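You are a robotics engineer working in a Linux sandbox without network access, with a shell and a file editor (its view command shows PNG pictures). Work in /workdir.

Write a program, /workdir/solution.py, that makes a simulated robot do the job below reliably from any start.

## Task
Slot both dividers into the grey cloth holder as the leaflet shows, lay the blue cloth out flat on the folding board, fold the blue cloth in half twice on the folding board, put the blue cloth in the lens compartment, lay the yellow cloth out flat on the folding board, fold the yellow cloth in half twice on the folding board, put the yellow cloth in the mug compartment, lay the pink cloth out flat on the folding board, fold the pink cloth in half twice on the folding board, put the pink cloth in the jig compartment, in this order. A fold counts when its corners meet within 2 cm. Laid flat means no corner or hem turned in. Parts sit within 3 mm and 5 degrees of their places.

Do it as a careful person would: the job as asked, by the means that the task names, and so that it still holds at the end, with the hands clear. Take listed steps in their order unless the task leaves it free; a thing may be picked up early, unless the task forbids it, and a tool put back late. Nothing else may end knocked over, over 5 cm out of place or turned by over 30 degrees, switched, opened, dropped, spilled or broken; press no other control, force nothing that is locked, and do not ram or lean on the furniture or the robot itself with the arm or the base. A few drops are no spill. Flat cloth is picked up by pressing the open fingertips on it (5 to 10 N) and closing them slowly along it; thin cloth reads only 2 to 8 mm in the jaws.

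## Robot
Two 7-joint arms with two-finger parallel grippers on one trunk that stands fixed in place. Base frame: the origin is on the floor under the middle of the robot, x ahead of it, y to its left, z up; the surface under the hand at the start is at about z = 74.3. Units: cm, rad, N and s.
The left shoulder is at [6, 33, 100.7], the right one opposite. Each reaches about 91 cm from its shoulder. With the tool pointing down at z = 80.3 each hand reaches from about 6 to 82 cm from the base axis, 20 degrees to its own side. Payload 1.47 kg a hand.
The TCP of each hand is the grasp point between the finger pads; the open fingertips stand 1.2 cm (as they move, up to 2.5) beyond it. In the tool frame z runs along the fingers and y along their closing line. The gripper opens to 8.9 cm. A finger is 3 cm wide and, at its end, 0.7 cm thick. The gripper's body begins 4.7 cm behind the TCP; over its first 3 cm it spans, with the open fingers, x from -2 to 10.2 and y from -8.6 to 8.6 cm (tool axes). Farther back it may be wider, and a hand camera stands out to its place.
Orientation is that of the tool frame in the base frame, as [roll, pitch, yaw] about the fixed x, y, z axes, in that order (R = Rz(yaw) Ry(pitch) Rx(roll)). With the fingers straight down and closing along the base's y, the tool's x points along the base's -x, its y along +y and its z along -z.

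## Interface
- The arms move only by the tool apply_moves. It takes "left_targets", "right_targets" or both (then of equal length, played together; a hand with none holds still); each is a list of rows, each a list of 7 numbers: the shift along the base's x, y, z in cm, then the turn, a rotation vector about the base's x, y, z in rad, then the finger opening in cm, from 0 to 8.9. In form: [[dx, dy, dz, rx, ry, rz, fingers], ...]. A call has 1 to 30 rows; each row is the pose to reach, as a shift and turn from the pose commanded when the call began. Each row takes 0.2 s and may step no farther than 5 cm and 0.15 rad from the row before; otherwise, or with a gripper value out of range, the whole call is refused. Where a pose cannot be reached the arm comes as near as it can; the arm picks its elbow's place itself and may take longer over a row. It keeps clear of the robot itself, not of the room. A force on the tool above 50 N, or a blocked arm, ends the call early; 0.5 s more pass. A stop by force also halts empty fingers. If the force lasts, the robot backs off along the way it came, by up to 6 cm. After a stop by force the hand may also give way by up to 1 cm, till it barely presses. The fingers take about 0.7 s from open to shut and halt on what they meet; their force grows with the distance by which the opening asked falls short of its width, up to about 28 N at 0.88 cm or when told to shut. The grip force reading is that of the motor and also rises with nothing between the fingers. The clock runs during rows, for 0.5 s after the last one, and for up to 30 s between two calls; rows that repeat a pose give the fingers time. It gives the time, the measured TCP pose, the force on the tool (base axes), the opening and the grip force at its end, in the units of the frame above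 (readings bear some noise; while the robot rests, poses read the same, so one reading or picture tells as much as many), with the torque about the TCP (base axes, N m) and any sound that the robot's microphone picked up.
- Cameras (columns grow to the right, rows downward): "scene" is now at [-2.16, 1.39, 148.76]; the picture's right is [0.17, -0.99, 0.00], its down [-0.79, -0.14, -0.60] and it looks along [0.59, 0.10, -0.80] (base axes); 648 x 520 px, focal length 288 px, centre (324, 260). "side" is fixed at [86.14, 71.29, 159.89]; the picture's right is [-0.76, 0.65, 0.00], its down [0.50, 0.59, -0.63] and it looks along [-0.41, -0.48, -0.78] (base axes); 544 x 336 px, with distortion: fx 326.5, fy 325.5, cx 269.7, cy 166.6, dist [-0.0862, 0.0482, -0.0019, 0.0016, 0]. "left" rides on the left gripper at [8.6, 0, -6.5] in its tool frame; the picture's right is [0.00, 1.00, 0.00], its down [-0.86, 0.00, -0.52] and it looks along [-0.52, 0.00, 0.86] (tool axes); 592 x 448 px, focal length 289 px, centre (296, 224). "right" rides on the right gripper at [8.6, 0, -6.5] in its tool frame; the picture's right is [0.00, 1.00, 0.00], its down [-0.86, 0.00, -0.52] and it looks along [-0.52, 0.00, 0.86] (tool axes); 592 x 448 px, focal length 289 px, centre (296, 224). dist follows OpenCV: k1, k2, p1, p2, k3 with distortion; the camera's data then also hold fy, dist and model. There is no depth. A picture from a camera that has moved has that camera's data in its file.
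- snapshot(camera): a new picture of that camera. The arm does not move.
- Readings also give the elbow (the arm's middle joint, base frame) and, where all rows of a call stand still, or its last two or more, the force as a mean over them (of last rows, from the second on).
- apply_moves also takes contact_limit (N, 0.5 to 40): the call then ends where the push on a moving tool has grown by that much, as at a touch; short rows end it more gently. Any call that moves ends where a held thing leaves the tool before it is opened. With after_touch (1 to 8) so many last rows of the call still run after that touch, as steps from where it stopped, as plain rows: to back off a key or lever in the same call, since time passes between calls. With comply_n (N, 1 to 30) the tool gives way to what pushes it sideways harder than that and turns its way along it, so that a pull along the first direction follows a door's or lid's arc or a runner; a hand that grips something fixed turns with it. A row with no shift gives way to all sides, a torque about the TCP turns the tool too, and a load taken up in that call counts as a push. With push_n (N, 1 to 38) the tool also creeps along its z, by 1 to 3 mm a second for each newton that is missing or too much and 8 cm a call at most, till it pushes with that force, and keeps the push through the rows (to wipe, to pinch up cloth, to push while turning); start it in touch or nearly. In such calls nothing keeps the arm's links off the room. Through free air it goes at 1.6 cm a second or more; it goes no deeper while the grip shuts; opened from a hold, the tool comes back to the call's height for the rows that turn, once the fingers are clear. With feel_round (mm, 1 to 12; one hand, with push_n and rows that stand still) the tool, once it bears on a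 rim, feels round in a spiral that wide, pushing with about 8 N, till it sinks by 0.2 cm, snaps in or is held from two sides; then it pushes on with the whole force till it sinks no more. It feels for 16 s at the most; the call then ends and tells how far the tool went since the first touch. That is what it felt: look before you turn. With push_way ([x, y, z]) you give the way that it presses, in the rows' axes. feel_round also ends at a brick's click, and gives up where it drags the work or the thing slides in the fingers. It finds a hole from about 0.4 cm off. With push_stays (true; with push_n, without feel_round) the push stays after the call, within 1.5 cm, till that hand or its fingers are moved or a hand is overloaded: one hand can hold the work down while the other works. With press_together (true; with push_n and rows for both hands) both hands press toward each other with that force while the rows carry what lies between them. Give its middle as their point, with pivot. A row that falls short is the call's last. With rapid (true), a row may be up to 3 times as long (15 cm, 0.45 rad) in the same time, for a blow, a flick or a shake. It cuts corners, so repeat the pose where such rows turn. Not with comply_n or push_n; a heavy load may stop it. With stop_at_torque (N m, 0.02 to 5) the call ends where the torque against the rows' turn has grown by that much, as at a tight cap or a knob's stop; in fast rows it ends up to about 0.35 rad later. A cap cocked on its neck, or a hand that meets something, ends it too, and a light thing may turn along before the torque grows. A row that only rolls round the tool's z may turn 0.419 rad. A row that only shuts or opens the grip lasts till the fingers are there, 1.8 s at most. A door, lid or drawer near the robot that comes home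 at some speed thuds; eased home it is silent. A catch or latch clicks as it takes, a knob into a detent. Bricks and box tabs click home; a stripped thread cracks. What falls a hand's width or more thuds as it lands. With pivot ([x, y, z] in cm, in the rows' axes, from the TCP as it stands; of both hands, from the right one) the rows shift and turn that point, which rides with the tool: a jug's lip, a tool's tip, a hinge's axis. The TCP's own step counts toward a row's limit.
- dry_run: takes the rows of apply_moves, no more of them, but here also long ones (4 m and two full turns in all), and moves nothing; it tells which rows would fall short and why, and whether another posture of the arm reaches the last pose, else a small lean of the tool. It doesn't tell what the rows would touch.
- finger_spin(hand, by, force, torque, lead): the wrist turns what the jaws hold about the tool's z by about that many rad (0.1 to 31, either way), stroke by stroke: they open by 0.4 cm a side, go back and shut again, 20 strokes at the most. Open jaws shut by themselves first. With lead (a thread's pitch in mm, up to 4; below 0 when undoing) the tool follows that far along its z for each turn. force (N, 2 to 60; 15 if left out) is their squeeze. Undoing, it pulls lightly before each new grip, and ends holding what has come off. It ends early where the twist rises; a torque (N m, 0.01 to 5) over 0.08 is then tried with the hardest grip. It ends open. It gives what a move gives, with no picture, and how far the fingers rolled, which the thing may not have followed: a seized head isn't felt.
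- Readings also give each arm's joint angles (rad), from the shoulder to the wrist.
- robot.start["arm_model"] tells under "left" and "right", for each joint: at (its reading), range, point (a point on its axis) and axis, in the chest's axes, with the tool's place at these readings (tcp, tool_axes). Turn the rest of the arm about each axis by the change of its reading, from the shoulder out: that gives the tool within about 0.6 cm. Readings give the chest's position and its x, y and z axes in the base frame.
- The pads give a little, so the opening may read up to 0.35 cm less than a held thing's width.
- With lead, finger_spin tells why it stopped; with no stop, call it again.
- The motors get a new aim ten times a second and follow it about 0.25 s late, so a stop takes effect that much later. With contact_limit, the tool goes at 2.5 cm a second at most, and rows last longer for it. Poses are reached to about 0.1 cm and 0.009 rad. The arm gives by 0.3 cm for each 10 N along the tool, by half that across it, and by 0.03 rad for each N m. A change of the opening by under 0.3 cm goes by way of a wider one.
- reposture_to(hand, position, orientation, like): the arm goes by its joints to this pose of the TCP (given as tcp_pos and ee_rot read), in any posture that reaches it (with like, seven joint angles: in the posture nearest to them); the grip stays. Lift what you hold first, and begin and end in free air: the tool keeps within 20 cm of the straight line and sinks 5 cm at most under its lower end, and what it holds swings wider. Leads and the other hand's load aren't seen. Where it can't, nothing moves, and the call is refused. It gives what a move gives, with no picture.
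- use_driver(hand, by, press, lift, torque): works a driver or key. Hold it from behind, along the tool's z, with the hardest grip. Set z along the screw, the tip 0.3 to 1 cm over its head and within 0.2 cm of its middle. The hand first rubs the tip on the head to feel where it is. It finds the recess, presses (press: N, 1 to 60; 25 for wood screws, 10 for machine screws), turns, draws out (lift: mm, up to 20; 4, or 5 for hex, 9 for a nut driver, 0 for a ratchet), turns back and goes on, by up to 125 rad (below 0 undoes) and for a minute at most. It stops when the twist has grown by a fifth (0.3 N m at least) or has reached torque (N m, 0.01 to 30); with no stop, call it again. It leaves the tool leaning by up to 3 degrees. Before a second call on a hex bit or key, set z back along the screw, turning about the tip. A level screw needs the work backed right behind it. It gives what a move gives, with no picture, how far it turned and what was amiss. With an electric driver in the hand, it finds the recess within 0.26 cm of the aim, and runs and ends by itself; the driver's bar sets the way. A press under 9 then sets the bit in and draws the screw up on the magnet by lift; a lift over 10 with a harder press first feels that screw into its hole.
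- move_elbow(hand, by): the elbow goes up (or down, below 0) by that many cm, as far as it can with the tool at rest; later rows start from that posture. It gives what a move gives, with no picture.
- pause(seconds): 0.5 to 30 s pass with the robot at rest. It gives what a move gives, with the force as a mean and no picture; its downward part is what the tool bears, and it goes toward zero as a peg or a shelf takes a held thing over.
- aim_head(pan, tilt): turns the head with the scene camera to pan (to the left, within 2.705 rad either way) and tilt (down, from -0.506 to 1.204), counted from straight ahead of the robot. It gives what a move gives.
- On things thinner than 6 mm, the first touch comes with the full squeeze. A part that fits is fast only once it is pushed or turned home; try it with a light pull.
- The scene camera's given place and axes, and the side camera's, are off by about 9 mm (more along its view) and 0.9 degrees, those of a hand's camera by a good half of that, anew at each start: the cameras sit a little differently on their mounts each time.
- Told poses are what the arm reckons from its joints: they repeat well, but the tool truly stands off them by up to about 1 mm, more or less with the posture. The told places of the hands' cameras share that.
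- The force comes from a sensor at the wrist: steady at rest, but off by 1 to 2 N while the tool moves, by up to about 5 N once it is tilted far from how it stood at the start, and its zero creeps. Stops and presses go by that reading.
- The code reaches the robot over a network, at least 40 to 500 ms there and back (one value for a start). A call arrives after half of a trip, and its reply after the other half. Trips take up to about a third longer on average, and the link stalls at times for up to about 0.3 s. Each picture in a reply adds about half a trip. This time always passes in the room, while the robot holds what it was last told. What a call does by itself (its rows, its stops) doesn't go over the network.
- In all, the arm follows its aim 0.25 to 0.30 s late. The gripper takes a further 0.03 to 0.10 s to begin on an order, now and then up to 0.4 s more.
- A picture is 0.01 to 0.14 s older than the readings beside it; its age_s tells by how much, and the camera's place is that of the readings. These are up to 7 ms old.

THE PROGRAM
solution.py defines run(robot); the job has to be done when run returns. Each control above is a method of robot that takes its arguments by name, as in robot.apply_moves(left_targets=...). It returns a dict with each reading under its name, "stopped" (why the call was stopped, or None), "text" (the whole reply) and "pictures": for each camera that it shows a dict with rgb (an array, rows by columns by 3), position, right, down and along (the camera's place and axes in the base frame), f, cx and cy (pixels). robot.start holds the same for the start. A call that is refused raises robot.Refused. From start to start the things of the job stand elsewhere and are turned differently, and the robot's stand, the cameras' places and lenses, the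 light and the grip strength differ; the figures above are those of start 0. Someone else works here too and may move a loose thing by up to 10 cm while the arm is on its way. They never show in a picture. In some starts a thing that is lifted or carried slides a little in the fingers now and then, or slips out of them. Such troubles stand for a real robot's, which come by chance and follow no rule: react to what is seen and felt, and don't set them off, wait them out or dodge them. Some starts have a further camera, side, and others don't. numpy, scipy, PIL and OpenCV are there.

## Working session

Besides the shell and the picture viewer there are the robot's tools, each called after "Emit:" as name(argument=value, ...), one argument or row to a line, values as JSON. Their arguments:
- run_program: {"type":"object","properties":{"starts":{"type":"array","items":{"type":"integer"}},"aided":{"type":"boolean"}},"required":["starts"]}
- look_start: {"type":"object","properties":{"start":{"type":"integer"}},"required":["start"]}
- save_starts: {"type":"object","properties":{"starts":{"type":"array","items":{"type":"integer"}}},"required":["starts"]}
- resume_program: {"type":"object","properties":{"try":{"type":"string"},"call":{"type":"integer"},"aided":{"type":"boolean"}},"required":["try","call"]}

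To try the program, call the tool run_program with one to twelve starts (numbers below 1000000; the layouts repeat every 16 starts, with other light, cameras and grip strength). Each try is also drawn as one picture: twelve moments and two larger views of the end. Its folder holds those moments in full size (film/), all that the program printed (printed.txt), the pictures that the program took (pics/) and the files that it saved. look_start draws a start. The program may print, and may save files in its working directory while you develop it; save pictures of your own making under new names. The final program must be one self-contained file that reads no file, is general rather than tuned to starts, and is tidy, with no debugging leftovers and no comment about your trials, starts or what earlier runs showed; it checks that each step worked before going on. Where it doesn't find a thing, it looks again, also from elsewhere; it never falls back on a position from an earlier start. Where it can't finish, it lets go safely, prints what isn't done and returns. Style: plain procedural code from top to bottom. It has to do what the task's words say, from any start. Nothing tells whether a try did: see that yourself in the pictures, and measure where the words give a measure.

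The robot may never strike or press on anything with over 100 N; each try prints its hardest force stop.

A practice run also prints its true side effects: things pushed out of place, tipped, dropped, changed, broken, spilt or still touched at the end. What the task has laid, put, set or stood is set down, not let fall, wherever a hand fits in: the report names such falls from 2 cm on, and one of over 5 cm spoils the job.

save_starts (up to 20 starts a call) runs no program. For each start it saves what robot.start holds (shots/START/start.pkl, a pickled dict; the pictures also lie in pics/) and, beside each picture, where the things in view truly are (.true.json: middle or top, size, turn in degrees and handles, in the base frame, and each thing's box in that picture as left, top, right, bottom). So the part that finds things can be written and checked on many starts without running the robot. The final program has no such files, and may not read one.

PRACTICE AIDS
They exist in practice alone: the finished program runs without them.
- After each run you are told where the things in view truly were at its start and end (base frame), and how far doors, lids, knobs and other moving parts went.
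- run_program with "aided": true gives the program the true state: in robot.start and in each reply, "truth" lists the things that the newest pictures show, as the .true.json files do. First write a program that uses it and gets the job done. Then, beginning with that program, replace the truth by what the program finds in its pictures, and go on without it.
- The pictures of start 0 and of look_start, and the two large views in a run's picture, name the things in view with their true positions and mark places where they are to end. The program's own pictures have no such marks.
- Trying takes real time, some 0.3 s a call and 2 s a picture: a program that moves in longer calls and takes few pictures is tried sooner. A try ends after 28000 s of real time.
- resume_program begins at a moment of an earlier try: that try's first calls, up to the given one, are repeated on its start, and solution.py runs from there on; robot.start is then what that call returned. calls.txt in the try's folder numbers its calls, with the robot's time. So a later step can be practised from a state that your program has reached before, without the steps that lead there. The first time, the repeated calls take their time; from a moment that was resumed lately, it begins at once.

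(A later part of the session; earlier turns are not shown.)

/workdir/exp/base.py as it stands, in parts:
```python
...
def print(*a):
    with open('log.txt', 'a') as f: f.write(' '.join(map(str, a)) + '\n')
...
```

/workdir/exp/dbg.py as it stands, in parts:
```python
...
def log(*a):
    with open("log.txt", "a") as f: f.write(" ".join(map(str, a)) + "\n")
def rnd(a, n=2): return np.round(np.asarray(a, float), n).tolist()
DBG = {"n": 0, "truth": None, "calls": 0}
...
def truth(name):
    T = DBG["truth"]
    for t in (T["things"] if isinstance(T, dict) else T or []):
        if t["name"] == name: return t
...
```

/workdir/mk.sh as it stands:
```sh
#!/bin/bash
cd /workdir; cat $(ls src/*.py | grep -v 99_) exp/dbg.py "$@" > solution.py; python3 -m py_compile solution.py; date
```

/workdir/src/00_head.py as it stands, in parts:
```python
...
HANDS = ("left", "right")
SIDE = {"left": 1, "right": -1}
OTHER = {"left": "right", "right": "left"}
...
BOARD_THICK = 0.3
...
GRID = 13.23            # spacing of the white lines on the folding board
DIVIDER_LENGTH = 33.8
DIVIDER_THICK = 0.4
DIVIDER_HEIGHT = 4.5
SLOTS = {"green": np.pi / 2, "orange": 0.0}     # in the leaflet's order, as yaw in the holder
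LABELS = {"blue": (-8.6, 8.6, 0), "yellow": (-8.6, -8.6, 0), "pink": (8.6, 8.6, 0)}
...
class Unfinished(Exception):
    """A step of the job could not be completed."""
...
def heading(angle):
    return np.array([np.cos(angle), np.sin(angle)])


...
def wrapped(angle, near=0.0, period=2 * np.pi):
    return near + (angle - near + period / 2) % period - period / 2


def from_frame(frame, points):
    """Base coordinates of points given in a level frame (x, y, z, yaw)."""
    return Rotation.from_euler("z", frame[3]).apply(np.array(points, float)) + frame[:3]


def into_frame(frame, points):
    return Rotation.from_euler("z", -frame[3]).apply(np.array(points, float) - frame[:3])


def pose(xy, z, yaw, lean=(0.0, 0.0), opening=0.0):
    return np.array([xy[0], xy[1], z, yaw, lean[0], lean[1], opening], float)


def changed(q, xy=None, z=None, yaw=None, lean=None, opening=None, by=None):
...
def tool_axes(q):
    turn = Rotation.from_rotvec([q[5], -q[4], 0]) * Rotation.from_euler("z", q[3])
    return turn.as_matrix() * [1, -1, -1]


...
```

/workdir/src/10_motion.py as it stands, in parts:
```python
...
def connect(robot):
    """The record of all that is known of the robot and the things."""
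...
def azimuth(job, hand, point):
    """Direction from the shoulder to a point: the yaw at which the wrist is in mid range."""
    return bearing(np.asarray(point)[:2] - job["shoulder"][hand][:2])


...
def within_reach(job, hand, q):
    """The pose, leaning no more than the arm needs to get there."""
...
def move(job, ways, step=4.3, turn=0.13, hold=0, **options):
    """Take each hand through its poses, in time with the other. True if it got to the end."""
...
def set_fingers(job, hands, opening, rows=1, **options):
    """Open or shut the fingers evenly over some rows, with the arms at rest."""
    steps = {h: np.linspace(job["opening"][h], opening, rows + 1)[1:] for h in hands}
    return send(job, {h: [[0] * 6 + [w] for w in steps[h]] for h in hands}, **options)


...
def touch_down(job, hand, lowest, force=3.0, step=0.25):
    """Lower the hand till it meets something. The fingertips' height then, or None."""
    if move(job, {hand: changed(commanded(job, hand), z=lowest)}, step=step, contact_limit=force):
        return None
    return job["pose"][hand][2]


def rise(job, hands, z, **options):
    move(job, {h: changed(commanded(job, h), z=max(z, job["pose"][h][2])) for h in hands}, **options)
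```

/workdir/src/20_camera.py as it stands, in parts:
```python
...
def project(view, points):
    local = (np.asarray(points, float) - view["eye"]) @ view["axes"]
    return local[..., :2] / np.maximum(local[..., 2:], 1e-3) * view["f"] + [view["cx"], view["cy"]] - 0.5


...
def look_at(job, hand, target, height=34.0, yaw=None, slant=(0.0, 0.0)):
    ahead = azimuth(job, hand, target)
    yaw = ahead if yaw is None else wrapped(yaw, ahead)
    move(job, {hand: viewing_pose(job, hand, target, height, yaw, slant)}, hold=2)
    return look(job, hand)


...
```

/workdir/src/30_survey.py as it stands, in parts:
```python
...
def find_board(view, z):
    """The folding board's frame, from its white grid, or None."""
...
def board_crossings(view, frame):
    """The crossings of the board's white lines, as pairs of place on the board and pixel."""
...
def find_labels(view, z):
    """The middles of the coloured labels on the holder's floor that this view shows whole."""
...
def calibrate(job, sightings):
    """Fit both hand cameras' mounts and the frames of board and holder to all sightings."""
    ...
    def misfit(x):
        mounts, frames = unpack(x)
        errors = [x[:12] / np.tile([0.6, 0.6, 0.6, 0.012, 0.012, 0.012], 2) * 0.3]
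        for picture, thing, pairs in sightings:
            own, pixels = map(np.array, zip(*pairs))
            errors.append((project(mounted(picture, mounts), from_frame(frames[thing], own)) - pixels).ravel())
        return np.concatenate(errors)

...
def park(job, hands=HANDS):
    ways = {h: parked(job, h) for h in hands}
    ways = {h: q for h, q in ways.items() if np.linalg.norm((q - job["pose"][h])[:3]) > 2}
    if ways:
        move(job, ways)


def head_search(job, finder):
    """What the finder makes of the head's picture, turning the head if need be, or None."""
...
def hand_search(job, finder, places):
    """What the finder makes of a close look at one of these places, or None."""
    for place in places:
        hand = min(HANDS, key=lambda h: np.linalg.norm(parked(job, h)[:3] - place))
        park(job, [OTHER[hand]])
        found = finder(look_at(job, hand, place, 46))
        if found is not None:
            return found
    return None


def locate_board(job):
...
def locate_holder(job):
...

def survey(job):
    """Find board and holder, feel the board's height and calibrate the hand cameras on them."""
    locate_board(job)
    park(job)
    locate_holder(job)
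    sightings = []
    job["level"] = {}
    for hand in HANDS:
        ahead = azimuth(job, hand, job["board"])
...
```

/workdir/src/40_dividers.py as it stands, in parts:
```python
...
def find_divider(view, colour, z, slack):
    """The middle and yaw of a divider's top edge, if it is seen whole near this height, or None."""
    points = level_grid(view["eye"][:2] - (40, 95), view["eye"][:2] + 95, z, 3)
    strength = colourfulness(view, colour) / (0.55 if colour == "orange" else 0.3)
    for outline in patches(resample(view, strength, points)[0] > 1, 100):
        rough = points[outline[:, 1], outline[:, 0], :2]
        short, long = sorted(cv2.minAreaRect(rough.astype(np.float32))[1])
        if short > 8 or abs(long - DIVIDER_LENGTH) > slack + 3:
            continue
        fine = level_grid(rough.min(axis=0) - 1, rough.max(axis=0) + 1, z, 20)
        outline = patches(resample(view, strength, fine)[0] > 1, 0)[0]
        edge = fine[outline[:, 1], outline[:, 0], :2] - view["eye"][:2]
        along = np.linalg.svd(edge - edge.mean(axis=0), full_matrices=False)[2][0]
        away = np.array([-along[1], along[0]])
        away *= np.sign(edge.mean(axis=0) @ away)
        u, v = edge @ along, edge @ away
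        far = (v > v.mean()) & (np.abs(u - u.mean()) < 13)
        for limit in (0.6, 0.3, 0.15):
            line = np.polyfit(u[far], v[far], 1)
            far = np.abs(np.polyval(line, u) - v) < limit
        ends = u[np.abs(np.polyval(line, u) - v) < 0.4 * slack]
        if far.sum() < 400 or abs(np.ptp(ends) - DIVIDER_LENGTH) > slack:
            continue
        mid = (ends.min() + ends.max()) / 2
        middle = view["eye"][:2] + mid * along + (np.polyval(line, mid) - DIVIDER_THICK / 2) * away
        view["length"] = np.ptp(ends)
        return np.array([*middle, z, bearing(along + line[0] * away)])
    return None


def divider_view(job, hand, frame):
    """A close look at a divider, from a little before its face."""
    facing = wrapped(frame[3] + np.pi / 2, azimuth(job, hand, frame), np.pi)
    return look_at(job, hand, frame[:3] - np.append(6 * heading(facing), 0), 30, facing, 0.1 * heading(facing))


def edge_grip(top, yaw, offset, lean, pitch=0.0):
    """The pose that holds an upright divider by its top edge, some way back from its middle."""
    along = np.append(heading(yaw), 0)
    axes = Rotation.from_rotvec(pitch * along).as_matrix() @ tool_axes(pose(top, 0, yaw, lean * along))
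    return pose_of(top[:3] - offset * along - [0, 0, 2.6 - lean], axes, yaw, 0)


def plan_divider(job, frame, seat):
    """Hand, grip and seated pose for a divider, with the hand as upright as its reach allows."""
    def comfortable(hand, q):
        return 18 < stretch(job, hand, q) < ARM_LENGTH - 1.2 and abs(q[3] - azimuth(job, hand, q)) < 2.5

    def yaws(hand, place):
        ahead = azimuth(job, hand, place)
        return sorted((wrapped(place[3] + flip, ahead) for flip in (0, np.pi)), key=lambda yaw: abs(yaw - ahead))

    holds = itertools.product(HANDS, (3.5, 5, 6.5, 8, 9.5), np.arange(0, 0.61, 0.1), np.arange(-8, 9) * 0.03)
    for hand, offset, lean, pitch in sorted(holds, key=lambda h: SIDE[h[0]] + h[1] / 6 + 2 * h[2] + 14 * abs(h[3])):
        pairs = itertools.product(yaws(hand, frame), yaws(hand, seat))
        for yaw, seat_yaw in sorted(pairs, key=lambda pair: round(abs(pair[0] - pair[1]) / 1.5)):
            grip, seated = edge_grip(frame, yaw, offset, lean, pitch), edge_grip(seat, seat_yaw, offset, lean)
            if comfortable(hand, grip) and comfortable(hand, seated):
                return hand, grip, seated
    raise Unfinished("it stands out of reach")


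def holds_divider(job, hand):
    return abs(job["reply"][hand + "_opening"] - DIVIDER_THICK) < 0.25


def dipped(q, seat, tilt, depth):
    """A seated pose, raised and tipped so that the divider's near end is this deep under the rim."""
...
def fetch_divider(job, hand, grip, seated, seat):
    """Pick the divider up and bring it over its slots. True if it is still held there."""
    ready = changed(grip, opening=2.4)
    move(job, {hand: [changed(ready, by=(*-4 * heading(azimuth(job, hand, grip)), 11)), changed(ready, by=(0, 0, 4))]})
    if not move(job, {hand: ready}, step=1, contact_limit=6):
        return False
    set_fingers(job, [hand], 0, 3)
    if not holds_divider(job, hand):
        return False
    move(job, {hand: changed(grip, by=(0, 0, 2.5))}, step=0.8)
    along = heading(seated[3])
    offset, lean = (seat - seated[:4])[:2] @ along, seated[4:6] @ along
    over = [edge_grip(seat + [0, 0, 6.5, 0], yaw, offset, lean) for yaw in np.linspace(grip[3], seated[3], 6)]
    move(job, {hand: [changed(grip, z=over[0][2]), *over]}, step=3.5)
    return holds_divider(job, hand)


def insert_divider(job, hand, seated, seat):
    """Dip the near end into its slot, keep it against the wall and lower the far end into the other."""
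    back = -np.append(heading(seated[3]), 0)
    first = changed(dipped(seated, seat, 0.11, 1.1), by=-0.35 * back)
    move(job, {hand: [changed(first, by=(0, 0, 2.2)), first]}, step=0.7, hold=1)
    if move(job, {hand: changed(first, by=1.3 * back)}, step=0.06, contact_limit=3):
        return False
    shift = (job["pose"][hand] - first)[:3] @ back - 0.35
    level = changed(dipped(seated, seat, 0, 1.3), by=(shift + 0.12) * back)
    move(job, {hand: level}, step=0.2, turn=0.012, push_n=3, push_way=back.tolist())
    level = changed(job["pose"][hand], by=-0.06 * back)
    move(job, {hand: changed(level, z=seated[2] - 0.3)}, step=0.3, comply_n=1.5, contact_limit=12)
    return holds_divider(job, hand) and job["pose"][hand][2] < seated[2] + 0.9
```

Emit:
run_program(
  starts=[32,33,26,45,47,39,43],
  aided=true,
)

```text
start 32: the program ran to its end; ended at 130 s after 63 calls; force stops 0; side effects: none; picture: runs/011_start32/film.png
truly, at the start (base frame, cm): green divider middle [69.0, 13.5, 76.6], turned -90.0 degrees; orange divider middle [73.0, 13.5, 76.6], turned -90.0 degrees; blue cloth middle [42.8, 45.5, 75.4], its own corners [[47.9, 37.5, 75.8], [54.5, 53.0, 74.2], [35.3, 55.5, 74.1], [33.3, 38.0, 74.4]], 47% lying open; folding board top [50.0, 13.5, 74.3], turned 90.0 degrees; lens compartment top [43.9, -14.9, 74.4], turned 90.0 degrees; yellow cloth middle [54.8, 43.5, 75.5], its own corners [[49.5, 34.4, 74.1], [58.7, 34.6, 74.1], [60.0, 50.8, 74.1], [49.6, 49.2, 74.1]], 31% lying open; mug compartment top [43.9, -32.1, 74.4], turned 90.0 degrees; pink cloth middle [71.1, 47.4, 75.2], its own corners [[81.6, 38.5, 74.7], [78.9, 58.6, 74.1], [64.4, 56.0, 74.1], [61.1, 38.3, 74.1]], 51% lying open; jig compartment top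 [61.1, -14.9, 74.4], turned 90.0 degrees
truly, at the end (base frame, cm): green divider middle [52.5, -23.6, 76.6], turned -90.0 degrees; orange divider middle [72.1, 11.3, 77.8], turned -86.0 degrees; blue cloth middle [42.8, 45.5, 75.4], its own corners [[47.9, 37.5, 75.8], [54.5, 53.0, 74.2], [35.3, 55.5, 74.1], [33.3, 38.0, 74.4]], 47% lying open; folding board top [50.0, 13.5, 74.3], turned 90.0 degrees; lens compartment top [43.9, -14.9, 74.4], turned 90.0 degrees; yellow cloth middle [54.8, 43.5, 75.5], its own corners [[49.5, 34.4, 74.1], [58.7, 34.6, 74.1], [60.0, 50.8, 74.1], [49.6, 49.2, 74.1]], 31% lying open; mug compartment top [43.9, -32.1, 74.4], turned 90.0 degrees; pink cloth middle [71.1, 47.4, 75.2], its own corners [[81.6, 38.5, 74.7], [78.9, 58.6, 74.1], [64.4, 56.0, 74.1], [61.1, 38.3, 74.1]], 51% lying open; jig compartment top [61.1, -14.9, 74.4], turned 90.0 degrees; leaflet middle [88.6, 15.2, 87.3], turned -96.0 degrees

start 33: the program ran to its end; ended at 146 s after 62 calls; force stops 0; side effects: none; picture: runs/011_start33/film.png
truly, at the start (base frame, cm): green divider middle [69.0, -1.5, 76.6], turned -90.0 degrees; orange divider middle [77.2, 0.6, 76.2], turned -89.0 degrees; blue cloth middle [42.3, 26.5, 75.4], its own corners [[49.4, 18.2, 74.1], [53.6, 33.0, 77.0], [33.2, 36.2, 74.1], [31.7, 15.2, 74.2]], 53% lying open; folding board top [50.0, -1.5, 74.3], turned 90.0 degrees; lens compartment top [43.9, -29.9, 74.4], turned 90.0 degrees; yellow cloth middle [54.8, 28.5, 75.5], its own corners [[49.1, 19.6, 74.1], [58.7, 19.6, 74.1], [60.0, 35.8, 74.1], [49.7, 34.2, 74.1]], 31% lying open; mug compartment top [43.9, -47.1, 74.4], turned 90.0 degrees; pink cloth middle [73.5, 33.3, 74.1], its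 own corners [[85.0, 18.2, 74.1], [88.5, 43.9, 74.2], [62.5, 47.7, 74.1], [59.8, 22.5, 76.7]], 100% lying open; jig compartment top [61.1, -29.9, 74.4], turned 90.0 degrees
truly, at the end (base frame, cm): green divider middle [51.0, -40.1, 77.0], turned -88.0 degrees; orange divider middle [44.9, -38.5, 75.4], turned -101.0 degrees; blue cloth middle [42.3, 26.5, 75.4], its own corners [[49.4, 18.2, 74.1], [53.6, 33.0, 77.0], [33.2, 36.2, 74.1], [31.7, 15.2, 74.2]], 53% lying open; folding board top [50.0, -1.5, 74.3], turned 90.0 degrees; lens compartment top [43.9, -29.9, 74.4], turned 90.0 degrees; yellow cloth middle [54.8, 28.5, 75.5], its own corners [[49.1, 19.6, 74.1], [58.7, 19.6, 74.1], [60.0, 35.8, 74.1], [49.7, 34.2, 74.1]], 31% lying open; mug compartment top [43.9, -47.1, 74.4], turned 90.0 degrees; pink cloth middle [73.5, 33.3, 74.1], its own corners [[85.0, 18.2, 74.1], [88.5, 43.9, 74.2], [62.5, 47.7, 74.1], [59.8, 22.5, 76.7]], 100% lying open; jig compartment top [61.1, -29.9, 74.4], turned 90.0 degrees

start 26: the program ran to its end; ended at 131 s after 63 calls; force stops 0; side effects: none; picture: runs/011_start26/film.png
truly, at the start (base frame, cm): green divider middle [64.0, 3.5, 76.6], turned -90.0 degrees; orange divider middle [70.3, 3.2, 76.2], turned -91.0 degrees; blue cloth middle [38.0, 36.1, 75.3], its own corners [[45.8, 27.2, 76.0], [50.5, 44.4, 74.7], [31.5, 46.6, 74.1], [31.0, 23.9, 74.8]], 52% lying open; folding board top [45.0, 3.5, 74.3], turned 90.0 degrees; lens compartment top [38.9, -24.9, 74.4], turned 90.0 degrees; yellow cloth middle [49.8, 33.5, 75.5], its own corners [[44.0, 24.5, 74.1], [53.7, 24.6, 74.1], [55.0, 40.8, 74.1], [44.6, 39.2, 74.1]], 31% lying open; mug compartment top [38.9, -42.1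, 74.4], turned 90.0 degrees; pink cloth middle [65.1, 35.2, 75.3], its own corners [[73.9, 25.0, 74.1], [73.3, 45.8, 74.1], [57.2, 44.5, 74.1], [55.6, 27.6, 74.1]], 50% lying open; jig compartment top [56.1, -24.9, 74.4], turned 90.0 degrees; leaflet middle [82.4, 2.2, 87.3], turned -89.0 degrees
truly, at the end (base frame, cm): green divider middle [47.6, -33.6, 76.6], turned -90.0 degrees; orange divider middle [47.5, -33.3, 79.3], turned -179.0 degrees; blue cloth middle [38.0, 36.1, 75.3], its own corners [[45.8, 27.2, 76.0], [50.5, 44.4, 74.7], [31.5, 46.6, 74.1], [31.0, 23.9, 74.8]], 52% lying open; folding board top [45.0, 3.5, 74.3], turned 90.0 degrees; lens compartment top [38.9, -24.9, 74.4], turned 90.0 degrees; yellow cloth middle [49.8, 33.5, 75.5], its own corners [[44.0, 24.5, 74.1], [53.7, 24.6, 74.1], [55.0, 40.8, 74.1], [44.6, 39.2, 74.1]], 31% lying open; mug compartment top [38.9, -42.1, 74.4], turned 90.0 degrees; pink cloth middle [65.1, 35.2, 75.3], its own corners [[73.9, 25.0, 74.1], [73.3, 45.8, 74.1], [57.2, 44.5, 74.1], [55.6, 27.6, 74.1]], 50% lying open; jig compartment top [56.1, -24.9, 74.4], turned 90.0 degrees; leaflet middle [82.4, 2.2, 87.3], turned -89.0 degrees

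start 45: the program ran to its end; ended at 160 s after 66 calls; force stops 0; side effects: none; picture: runs/011_start45/film.png
truly, at the start (base frame, cm): green divider middle [59.0, -31.5, 76.6], turned -90.0 degrees; orange divider middle [63.0, -31.5, 76.6], turned -90.0 degrees; blue cloth middle [34.0, 3.1, 75.6], its own corners [[41.7, -4.7, 76.8], [45.8, 12.1, 74.1], [25.0, 10.7, 75.1], [26.9, -10.1, 74.3]], 52% lying open; folding board top [40.0, -31.5, 74.3], turned 90.0 degrees; lens compartment top [33.9, -59.9, 74.4], turned 90.0 degrees; yellow cloth middle [44.8, -1.5, 75.5], its own corners [[39.0, -10.5, 74.1], [48.7, -10.4, 74.1], [50.0, 5.8, 74.1], [39.6, 4.1, 74.1]], 31% lying open; mug compartment top [33.9, -77.1, 74.4], turned 90.0 degrees; pink cloth middle [60.9, 2.3, 75.3], its own corners [[67.2, -5.5, 75.4], [72.4, 10.6, 74.1], [51.2, 9.8, 74.4], [50.9, -7.6, 74.1]], 48% lying open; jig compartment top [51.1, -59.9, 74.4], turned 90.0 degrees
truly, at the end (base frame, cm): green divider middle [42.5, -68.6, 76.6], turned -90.0 degrees; orange divider middle [42.4, -68.6, 76.6], turned -180.0 degrees; blue cloth middle [34.0, 3.1, 75.6], its own corners [[41.7, -4.7, 76.8], [45.8, 12.1, 74.1], [25.0, 10.7, 75.1], [26.9, -10.1, 74.3]], 52% lying open; folding board top [40.0, -31.5, 74.3], turned 90.0 degrees; lens compartment top [33.9, -59.9, 74.4], turned 90.0 degrees; yellow cloth middle [44.8, -1.5, 75.5], its own corners [[39.0, -10.5, 74.1], [48.7, -10.4, 74.1], [50.0, 5.8, 74.1], [39.6, 4.1, 74.1]], 31% lying open; mug compartment top [33.9, -77.1, 74.4], turned 90.0 degrees; pink cloth middle [60.9, 2.3, 75.3], its own corners [[67.2, -5.5, 75.4], [72.4, 10.6, 74.1], [51.2, 9.8, 74.4], [50.9, -7.6, 74.1]], 48%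 lying open; jig compartment top [51.1, -59.9, 74.4], turned 90.0 degrees

start 47: the program ran to its end; ended at 137 s after 63 calls; force stops 0; side effects: none; picture: runs/011_start47/film.png
truly, at the start (base frame, cm): green divider middle [74.0, 2.9, 76.6], turned -90.0 degrees; orange divider middle [78.0, 3.5, 76.6], turned -90.0 degrees; blue cloth middle [50.0, 34.2, 76.0], its own corners [[56.5, 25.9, 74.1], [60.2, 42.3, 75.9], [43.0, 44.4, 76.2], [41.4, 22.9, 74.1]], 49% lying open; folding board top [55.0, 3.5, 74.3], turned 90.0 degrees; lens compartment top [48.9, -24.9, 74.4], turned 90.0 degrees; yellow cloth middle [59.8, 33.5, 75.5], its own corners [[54.3, 24.5, 74.1], [63.7, 24.6, 74.1], [65.0, 40.8, 74.1], [54.6, 39.2, 74.1]], 31% lying open; mug compartment top [48.9, -42.1, 74.4], turned 90.0 degrees; pink cloth middle [75.5, 34.7, 75.2], its own corners [[86.0, 25.6, 74.7], [84.2, 45.5, 74.1], [66.3, 43.2, 74.1], [67.4, 24.5, 74.1]], 51% lying open; jig compartment top [66.1, -24.9, 74.4], turned 90.0 degrees
truly, at the end (base frame, cm): green divider middle [59.7, -34.7, 76.9], turned -86.0 degrees; orange divider middle [57.4, -33.4, 79.6], turned 180.0 degrees; blue cloth middle [50.0, 34.2, 76.0], its own corners [[56.5, 25.9, 74.1], [60.2, 42.3, 75.9], [43.0, 44.4, 76.2], [41.4, 22.9, 74.1]], 49% lying open; folding board top [55.0, 3.5, 74.3], turned 90.0 degrees; lens compartment top [48.9, -24.9, 74.4], turned 90.0 degrees; yellow cloth middle [59.8, 33.5, 75.5], its own corners [[54.3, 24.5, 74.1], [63.7, 24.6, 74.1], [65.0, 40.8, 74.1], [54.6, 39.2, 74.1]], 31% lying open; mug compartment top [48.9, -42.1, 74.4], turned 90.0 degrees; pink cloth middle [75.5, 34.7, 75.2], its own corners [[86.0, 25.6,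 74.7], [84.2, 45.5, 74.1], [66.3, 43.2, 74.1], [67.4, 24.5, 74.1]], 51% lying open; jig compartment top [66.1, -24.9, 74.4], turned 90.0 degrees

start 39: the program ran to its end; ended at 137 s after 63 calls; force stops 0; side effects: none; picture: runs/011_start39/film.png
truly, at the start (base frame, cm): green divider middle [64.0, -1.5, 76.6], turned -90.0 degrees; orange divider middle [68.0, -1.5, 76.6], turned -90.0 degrees; blue cloth middle [37.6, 30.0, 75.6], its own corners [[44.1, 23.2, 76.3], [49.0, 38.5, 75.2], [30.2, 40.3, 75.3], [29.0, 19.4, 74.8]], 44% lying open; folding board top [45.0, -1.5, 74.3], turned 90.0 degrees; lens compartment top [38.9, -29.9, 74.4], turned 90.0 degrees; yellow cloth middle [49.8, 28.5, 75.5], its own corners [[44.1, 19.5, 74.1], [53.7, 19.6, 74.1], [55.0, 35.8, 74.1], [44.6, 34.2, 74.1]], 31% lying open; mug compartment top [38.9, -47.1, 74.4], turned 90.0 degrees; pink cloth middle [67.1, 31.9, 75.2], its own corners [[75.2, 23.7, 74.6], [74.8, 41.8, 74.1], [57.6, 40.5, 74.1], [57.9, 22.5, 74.1]], 47% lying open; jig compartment top [56.1, -29.9, 74.4], turned 90.0 degrees; leaflet middle [81.4, 4.8, 87.3], turned -89.0 degrees
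truly, at the end (base frame, cm): green divider middle [45.3, -39.3, 76.9], turned -93.0 degrees; orange divider middle [47.7, -34.1, 77.1], turned 174.0 degrees; blue cloth middle [37.6, 30.0, 75.6], its own corners [[44.1, 23.2, 76.3], [49.0, 38.5, 75.2], [30.2, 40.3, 75.3], [29.0, 19.4, 74.8]], 44% lying open; folding board top [45.0, -1.5, 74.3], turned 90.0 degrees; lens compartment top [38.9, -29.9, 74.4], turned 90.0 degrees; yellow cloth middle [49.8, 28.5, 75.5], its own corners [[44.1, 19.5, 74.1], [53.7, 19.6, 74.1], [55.0, 35.8, 74.1], [44.6, 34.2, 74.1]], 31% lying open; mug compartment top [38.9, -47.1, 74.4], turned 90.0 degrees; pink cloth middle [67.1, 31.9, 75.2], its own corners [[75.2, 23.7, 74.6], [74.8, 41.8, 74.1], [57.6, 40.5, 74.1], [57.9, 22.5, 74.1]], 47% lying open; jig compartment top [56.1, -29.9, 74.4], turned 90.0 degrees

start 43: the program ran to its end; ended at 132 s after 63 calls; force stops 0; side effects: none; picture: runs/011_start43/film.png
truly, at the start (base frame, cm): green divider middle [64.0, 3.5, 76.6], turned -90.0 degrees; orange divider middle [68.0, 3.5, 76.6], turned -90.0 degrees; blue cloth middle [36.4, 34.9, 75.3], its own corners [[41.1, 26.5, 74.4], [48.0, 43.2, 74.9], [29.7, 45.4, 76.1], [30.5, 22.5, 74.1]], 52% lying open; folding board top [45.0, 3.5, 74.3], turned 90.0 degrees; lens compartment top [38.9, -24.9, 74.4], turned 90.0 degrees; yellow cloth middle [49.8, 33.5, 75.5], its own corners [[44.3, 24.4, 74.1], [53.7, 24.6, 74.1], [55.0, 40.8, 74.1], [44.6, 39.2, 74.1]], 31% lying open; mug compartment top [38.9, -42.1, 74.4], turned 90.0 degrees; pink cloth middle [66.8, 37.7, 75.2], its own corners [[75.6, 28.6, 74.1], [74.5, 48.2, 74.1], [59.5, 47.0, 74.1], [56.8, 28.6, 74.1]], 50% lying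 open; jig compartment top [56.1, -24.9, 74.4], turned 90.0 degrees; leaflet middle [83.2, 7.8, 87.3], turned -88.0 degrees
truly, at the end (base frame, cm): green divider middle [46.6, -33.2, 78.9], turned -87.0 degrees; orange divider middle [47.7, -33.4, 81.0], turned 179.0 degrees; blue cloth middle [36.4, 34.9, 75.3], its own corners [[41.1, 26.5, 74.4], [48.0, 43.2, 74.9], [29.7, 45.4, 76.1], [30.5, 22.5, 74.1]], 52% lying open; folding board top [45.0, 3.5, 74.3], turned 90.0 degrees; lens compartment top [38.9, -24.9, 74.4], turned 90.0 degrees; yellow cloth middle [49.8, 33.5, 75.5], its own corners [[44.3, 24.4, 74.1], [53.7, 24.6, 74.1], [55.0, 40.8, 74.1], [44.6, 39.2, 74.1]], 31% lying open; mug compartment top [38.9, -42.1, 74.4], turned 90.0 degrees; pink cloth middle [66.8, 37.7, 75.2], its own corners [[75.6, 28.6, 74.1], [74.5, 48.2, 74.1], [59.5, 47.0, 74.1], [56.8, 28.6, 74.1]], 50% lying open; jig compartment top [56.1, -24.9, 74.4], turned 90.0 degrees
```

```bash
cd /workdir; for d in runs/011*; do echo $d $(grep -hE '^(SURVEY|FINE|FETCH|INSERT|CHECK)' $d/log.txt | sed 's/np.float64//g; s/\([0-9]\.[0-9][0-9]\)[0-9]*/\1/g; s/,//g'); done
cat > lg.py <<'E'
import re,sys
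f=sys.argv[1]; a=int(sys.argv[2]); b=int(sys.argv[3]); n=0; o=''
for l in open(f if f.endswith('txt') else f'runs/{f}/log.txt'):
    m=re.match(r'\s*#(\d+)',l)
    if m: n=int(m[1])
    if not a<=n<=b: continue
    if 'TRUTH' in l: o+='  ='+re.sub(r"[{}':a-z_\[\],]|TRUTH",'',l).strip().replace('  ',' ')
    else: o+='\n'+re.sub(r" j=\[.*?\]|run>| t=\S+|,|np.float64" if len(sys.argv)<5 else "run>|,",'',l).strip()[:330].replace('-0.0 ','0 ').replace(' 0.0 ',' 0 ')
print(o)
E
for s in 39 47; do n=$(grep -m1 insert_div runs/011_start$s/log.txt | sed 's/ *#\([0-9]*\).*/\1/'); python3 lg.py 011_start$s $n $((n+3)); done; python3 lg.py 011_start32 49 55
```

```text
runs/011_start26 SURVEY [0.04 0.03 0.02 0.19] [0.2 0.09 -0.01 0.12] {'left': (74.25) 'right': (74.38)} FINE [0.1 0.21 -0.08 3.15] 33.55 FETCH True INSERT True CHECK [-0.08 -0.13 0.0 -0.0] 33.50 FINE [-0.04 0.04 0.32 3.15] 32.90 FETCH True INSERT False CHECK None None
runs/011_start32 SURVEY [0.0 0.06 -0.02 0.14] [-0.0 0.11 0.02 0.14] {'left': (74.27) 'right': (74.28)} FINE [-0.08 0.11 -0.12 3.15] 33.35 FETCH True INSERT True CHECK [-0.08 -0.08 0.0 0.0] 33.40 FINE [0.02 0.18 -0.12 3.15] 33.70 FETCH True INSERT False CHECK None None
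runs/011_start33 SURVEY [0.0 0.07 -0.03 0.28] [-0.04 0.06 0.01 0.33] {'left': (74.29) 'right': (74.24)} FINE [-0.18 0.01 -0.13 3.16] 33.40 FETCH True INSERT False CHECK None None FINE [-0.07 0.15 0.27 3.17] 33.43 FETCH False INSERT False CHECK None None
runs/011_start39 SURVEY [-0.02 0.03 -0.04 -0.45] [-0.01 -0.07 -0.06 -0.42] {'left': (74.22) 'right': (74.29)} FINE [-0.03 -0.23 -0.14 3.12] 33.51 FETCH True INSERT False CHECK None None FINE [0.02 -0.16 -0.14 3.12] 33.61 FETCH True INSERT False CHECK [1.03 2.6 0.0 3.01] 32.35
runs/011_start43 SURVEY [-0.07 -0.01 -0.04 -0.33] [0.0 -0.02 -0.01 -0.3] {'left': (74.27) 'right': (74.25)} FINE [-0.01 -0.15 -0.14 3.12] 33.60 FETCH True INSERT False CHECK None None FINE [-0.02 -0.12 -0.14 3.12] 33.60 FETCH True INSERT False CHECK None None
runs/011_start45 SURVEY [-0.02 -0.01 -0.03 0.05] [-0.02 -0.03 -0.03 0.07] {'left': (74.27) 'right': (74.27)} FINE [-0.03 -0.05 -0.13 3.15] 33.60 FETCH True INSERT True CHECK [0.01 -0.02 0.0 0.0] 33.65 FINE [0.03 0.01 -0.13 3.15] 33.75 FETCH True INSERT True CHECK [-0.08 -0.09 0.0 0.0] 33.65
runs/011_start47 SURVEY [0.01 -0.01 -0.01 0.4] [-0.06 0.04 0.03 0.43] {'left': (74.30) 'right': (74.27)} FINE [-0.22 -0.0 -0.11 3.17] 33.26 FETCH True INSERT False CHECK None None FINE [0.01 0.04 -0.11 3.17] 33.71 FETCH True INSERT False CHECK None None

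#39 [insert_divider] | r [47.41 -42.0 81.21 1.54 0 0.09] F=[0.2 0.4 2.6] o=0.4 g=26.1 T=[-0.4 -0.02 0.04]  =47.5 -38.2 82.0 -91.0 3 78.9 85.2
#40 [insert_divider] | r [47.35 -42.47 81.23 1.55 0 0.1] F=[0.8 0.2 1.2] o=0.4 g=26.0 T=[-0.25 0.05 0.06] TOUCH  =47.5 -38.8 82.1 -91.0 3 78.9 85.3
#41 [insert_divider] | r [47.42 -43.09 79.57 1.54 0 -0.0] F=[0.0 -0.2 2.9] o=0.4 g=25.6 T=[-0.46 0 0.01]  =47.5 -39.3 79.9 -92.0 4 76.4 83.5
#42 [insert_divider] | r [47.38 -43.06 78.81 1.54 0 0.0] F=[-0.7 0.3 1.6] o=0.4 g=26.2 T=[0.01 -0.03 -0.01] TOUCH  =47.5 -39.3 79.0 -92.0 8 74.4 83.6
INSERT False

#39 [insert_divider] | r [57.61 -36.93 81.83 1.6 -0.02 0.6] F=[-0.4 1.0 3.5] o=0.4 g=25.8 T=[-0.45 -0.01 -0.06]  =57.6 -33.5 82.0 -88.0 3 78.9 85.1
#40 [insert_divider] | r [57.61 -37.16 81.75 1.6 -0.01 0.6] F=[-0.5 -0.4 1.7] o=0.4 g=25.6 T=[-0.27 0 -0.07] TOUCH  =57.5 -33.7 81.9 -88.0 3 78.9 84.9
#41 [insert_divider] | r [57.6 -37.33 81.11 1.6 -0.02 0.54] F=[-7.4 1.4 26.1] o=0.4 g=25.5 T=[0.7 0.35 0.06]  =57.5 -33.9 81.1 -88.0 1 78.9 83.4
#42 [insert_divider] | r [57.67 -37.39 80.9 1.6 -0.02 0.52] F=[0.0 -0.7 0.4] o=0.4 g=26.2 T=[-0.08 0.05 -0.01] TOUCH  =57.6 -34.0 81.1 -88.0 1 78.7 83.4
INSERT False

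#49 [divider_view>look_at] | r [58.08 13.7 96.81 -0.01 0.43 -0.0] F=[0.0 -0.3 0.2] o=8.88 g=0.0 T=[0.03 0.01 0.03]
#50 photo p016 right orange
FINE [0.02 0.18 -0.12 3.15] 33.701701565657174
#51 [fetch_divider] | l [72.94 17.26 80.3 -1.56 0 0.0] F=[-0.2 0.4 0.7] o=2.4 g=0.0 T=[-0.05 -0.03 0.01]
#52 [fetch_divider] | l [72.97 17.14 76.1 -1.56 0 0.0] F=[-0.4 0 0.4] o=2.4 g=0.0 T=[0.0 -0.07 0.01]
#53 [fetch_divider>set_fingers] | l [72.97 17.14 76.11 -1.56 0 0.0] F=[-0.4 -0.1 0.6] o=0.4 g=25.8 T=[0.04 -0.01 -0.04]
#54 [fetch_divider] | l [73.01 17.18 78.74 -1.55 0 -0.0] F=[-0.1 0.3 -0.4] o=0.4 g=25.7 T=[-0.01 -0.02 0.01]
#55 [fetch_divider] | l [72.51 16.21 82.82 -1.56 0 -0.0] F=[0.0 0 -0.5] o=0.4 g=25.4 T=[0.02 -0.02 0.01] !! left hand out of reach approached as far as the arm can: row 3 (row 3: the arm would meet the other arm; short by 2.2 cm and 0 rad)
FETCH True  =72.5 12.6 83.4 -90.0 0 81.0 85.7
```

```bash
cd /workdir && python3 - <<'E'
s=open('src/30_survey.py').read()
a=s.index("def survey(")
s=s[:a]+'''def views_round(job, hand, frame, height):
    """Looks at a place from both sides with the hand turned alike, and from above with it turned."""
    ahead = azimuth(job, hand, frame)
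    for swing, aside in ((-1.3, 0), (0, -12), (0, 12), (1.3, 0)):
        target = frame[:3] + np.append(aside * heading(ahead + np.pi / 2), 0)
        yield look_at(job, hand, target, height, ahead + swing, -0.1 * heading(ahead + swing))


def survey(job):
    """Find board and holder, feel the board's height and calibrate the hand cameras on them."""
    locate_board(job)
    park(job)
    locate_holder(job)
    sightings = []
    job["level"] = {}
    for hand in HANDS:
        park(job, [OTHER[hand]])
        for view in views_round(job, hand, job["board"], 38):
            seen = find_board(view, job["board"][2])
            if seen is not None and np.linalg.norm(seen - job["board"]) < 7:
                job["board"] = seen
                sightings.append((view, "board", board_crossings(view, seen)))
        move(job, {hand: within_reach(job, hand, pose(job["board"], job["board"][2] + 3, job["pose"][hand][3] - 0.7))})
        touch_down(job, hand, job["board"][2] - 3, step=0.45)
        job["level"][hand] = job["pose"][hand][2]
        rise(job, [hand], job["level"][hand] + 15)
    for view in views_round(job, "right", job["holder"], 30):
        labels = find_labels(view, job["holder"][2])
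        sightings.append((view, "holder", [(LABELS[c], project(view, labels[c])) for c in labels]))
    job["board"][2] = np.mean(list(job["level"].values()))
    job["table"] = job["board"][2] - BOARD_THICK
    if calibrate(job, [s for s in sightings if s[2]]) > 2:
        raise Unfinished("the views of board and holder do not agree")


'''
s=s.replace("0.012, 0.012, 0.012], 2) * 0.3]","0.012, 0.012, 0.012], 2) * 1.5]")
open('src/30_survey.py','w').write(s)

s=open('src/40_dividers.py').read()
s=s.replace("key=lambda h: SIDE[h[0]] + h[1]","key=lambda h: 3 * SIDE[h[0]] + h[1]")
s=s.replace('''        for limit in (0.6, 0.3, 0.15):
            line = np.polyfit(u[far], v[far], 1)
            far = np.abs(np.polyval(line, u) - v) < limit
''','''        for limit in (0.4, 0.2, 0.1):
            line = np.polyfit(u[far], v[far], 1)
            off = np.abs(np.polyval(line, u) - v)
            far = off < max(limit * slack, np.percentile(off, 5))
''').replace("ends = u[np.abs(np.polyval(line, u) - v) < 0.4 * slack]","ends = u[off < 0.4 * slack]")
s=s.replace('''    ready = changed(grip, opening=2.4)
''','''    park(job, [OTHER[hand]])
    ready = changed(grip, opening=2.4)
''')
a=s.index("def insert_divider(")
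s=s[:a]+'''def pitching_torque(job, hand):
    """The torque on the hand that would turn a held divider in its own plane."""
    return np.array(job["reply"][hand + "_ft_torque"]) @ tool_axes(job["pose"][hand])[:, 1]


def insert_divider(job, hand, seated, seat):
    """Dip the near end into its slot, keep it against the wall and lower the far end into the other."""
    back = -np.append(heading(seated[3]), 0)
    first = changed(dipped(seated, seat, 0.11, 1.1), by=-0.3 * back)
    move(job, {hand: changed(first, by=(0, 0, 2.2))}, step=0.7, hold=2)
    free = pitching_torque(job, hand)
    move(job, {hand: first}, step=0.5, hold=2)
    if abs(pitching_torque(job, hand) - free) > 0.24:
        return False
    if move(job, {hand: changed(first, by=1.2 * back)}, step=0.06, contact_limit=3):
        return False
    shift = (job["pose"][hand] - first)[:3] @ back - 0.3
    level = changed(dipped(seated, seat, 0, 1.3), by=(shift + 0.12) * back)
    move(job, {hand: level}, step=0.2, turn=0.012, push_n=3, push_way=back.tolist())
    level = changed(job["pose"][hand], by=-0.06 * back)
    move(job, {hand: changed(level, z=seated[2] - 0.3)}, step=0.3, comply_n=1.5, contact_limit=12)
    return holds_divider(job, hand) and job["pose"][hand][2] < seated[2] + 0.9


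def let_divider_go(job, hand):
    set_fingers(job, [hand], 2.4, 3)
    rise(job, [hand], job["pose"][hand][2] + 4, step=1.5)


def stand_on_board(job, hand, seated, seat):
    """Stand the held divider on the folding board, from where it can be picked up anew."""
    along = heading(seated[3])
    offset, lean = (seat - seated[:4])[:2] @ along, seated[4:6] @ along
    yaw = wrapped(job["board"][3] + np.pi / 2, azimuth(job, hand, job["board"]), np.pi)
    rise(job, [hand], seated[2] + 9, step=0.8)
    way = [edge_grip(seat + [0, 0, 9, 0], a, offset, lean) for a in np.linspace(seated[3], yaw, 6)]
    stood = edge_grip(job["board"] + [0, 0, DIVIDER_HEIGHT, 0], yaw, offset, lean)
    move(job, {hand: [*way, changed(stood, by=(0, 0, 9)), changed(stood, by=(0, 0, 3))]})
    touch_down(job, hand, stood[2] - 1, force=9)


def pressed_home(job, seat):
    """Press on both ends of a divider. True if they are both level with the holder's rim."""
    yaw = wrapped(seat[3] + np.pi / 2, azimuth(job, "right", seat), np.pi)
    rise(job, ["right"], seat[2] + 6)
    for end in (-13, 13):
        over = within_reach(job, "right", pose(seat[:2] + end * heading(seat[3]), seat[2] + 6, yaw))
        move(job, {"right": [over, changed(over, z=seat[2] + 1.2)]})
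        top = touch_down(job, "right", seat[2] - 0.7, force=8)
        rise(job, ["right"], seat[2] + 6)
        if top is None or top > seat[2] + 0.22:
            return False
    return True


def sits_in_slots(job, colour, seat):
    frame = find_divider(divider_view(job, "right", seat), colour, seat[2], 1.5)
    if frame is None:
        return False
    askew = abs(wrapped(frame[3] - seat[3], 0, np.pi)) * DIVIDER_LENGTH / 2
    return abs(into_frame(seat, frame[:3])[1]) + askew < 0.55 and pressed_home(job, frame)


def locate_divider(job, colour):
    """Where a divider stands, from a close look, or None."""
    top = job["board"][2] + DIVIDER_HEIGHT

    def finder(view):
        return find_divider(view, colour, top, 5)

    park(job)
    frame = head_search(job, finder)
    if frame is None:
        places = from_frame(job["board"], [[16, 0, 0], [16, -20, 0], [16, 20, 0]])
        frame = hand_search(job, finder, [*places, job["holder"][:3]])
    for _ in range(3):
        if frame is None:
            break
        view = divider_view(job, "right", frame)
        close = find_divider(view, colour, top, 1.5)
        if close is not None and np.linalg.norm((close - frame)[:2]) < 5:
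            return close
        frame = finder(view)
    return None


def slot_divider(job, colour):
    home = job["holder"] + [0, 0, 0, SLOTS[colour]]
    home[2] = job["level"]["right"] + HOLDER_FLOOR + DIVIDER_HEIGHT
    for aside, askew in ((0, 0), (0, 0), (0, 1), (0, -1), (1, 0), (-1, 0), (0, 0), (0, 0)):
        frame = locate_divider(job, colour)
        if frame is None:
            continue
        seat = home + [*0.25 * aside * heading(home[3] + np.pi / 2), 0, 0.015 * askew]
        hand, grip, seated = plan_divider(job, frame, seat)
        inserted = fetch_divider(job, hand, grip, seated, seat) and insert_divider(job, hand, seated, seat)
        if not inserted and holds_divider(job, hand):
            stand_on_board(job, hand, seated, seat)
        let_divider_go(job, hand)
        rise(job, [hand], home[2] + 8)
        if inserted:
            park(job, ["left"])
            if sits_in_slots(job, colour, seat):
                return
    raise Unfinished("it would not go into its slots")


'''
open('src/40_dividers.py','w').write(s)
s=open('src/00_head.py').read()
s=s.replace("DIVIDER_LENGTH =","HOLDER_FLOOR = 0.1      # above the top of the board\nDIVIDER_LENGTH =")
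open('src/00_head.py','w').write(s)
E
cat >> exp/dbg.py <<'E'
def short(r):
    if isinstance(r, np.ndarray): return rnd(r) if r.size < 20 else r.shape
    if isinstance(r, (float, np.floating)): return round(float(r), 2)
    if isinstance(r, np.bool_): return bool(r)
    if isinstance(r, (tuple, list)): return [short(x) for x in r[:6]]
    if isinstance(r, dict): return "view" if "rgb" in r else "job" if "robot" in r else {k: short(x) for k, x in r.items()}
    return r
def traced(*names):
    for name in names:
        def wrap(f, name):
            def g(*a, **k):
                old = DBG.get("tag"); DBG["tag"] = name
                try: r = f(*a, **k)
                finally: DBG["tag"] = old
                log("@" + name, *[x for x in a if isinstance(x, str)], "->", str(short(r)).replace(",", "").replace("'", "")[:300]); return r
            return g
        globals()[name] = wrap(globals()[name], name)
E
cat > exp/e6.py <<'E'
traced("locate_divider", "fetch_divider", "insert_divider", "sits_in_slots", "touch_down", "find_divider")
def run(robot):
    job = connect(robot); DBG["truth"] = robot.start["truth"]; DBG["joints"] = 1
    b = np.array(truth("folding board")["top"]); H = b + [2.5, -37, 0.1]
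    survey(job)
    log("@SURVEY", rnd((job["board"] - [*b, 0]) * [1, 1, 1, 17]), rnd((job["holder"] - [*H, 0]) * [1, 1, 1, 17]), short(job["level"]))
    pickle.dump({k: job[k] for k in ("board", "holder", "level", "table", "mount")}, open("job.pkl", "wb"))
    for c in SLOTS:
        DBG["show"] = c + " divider"
        slot_divider(job, c)
E
./mk.sh exp/e6.py
```

```text
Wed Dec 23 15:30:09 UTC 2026
```

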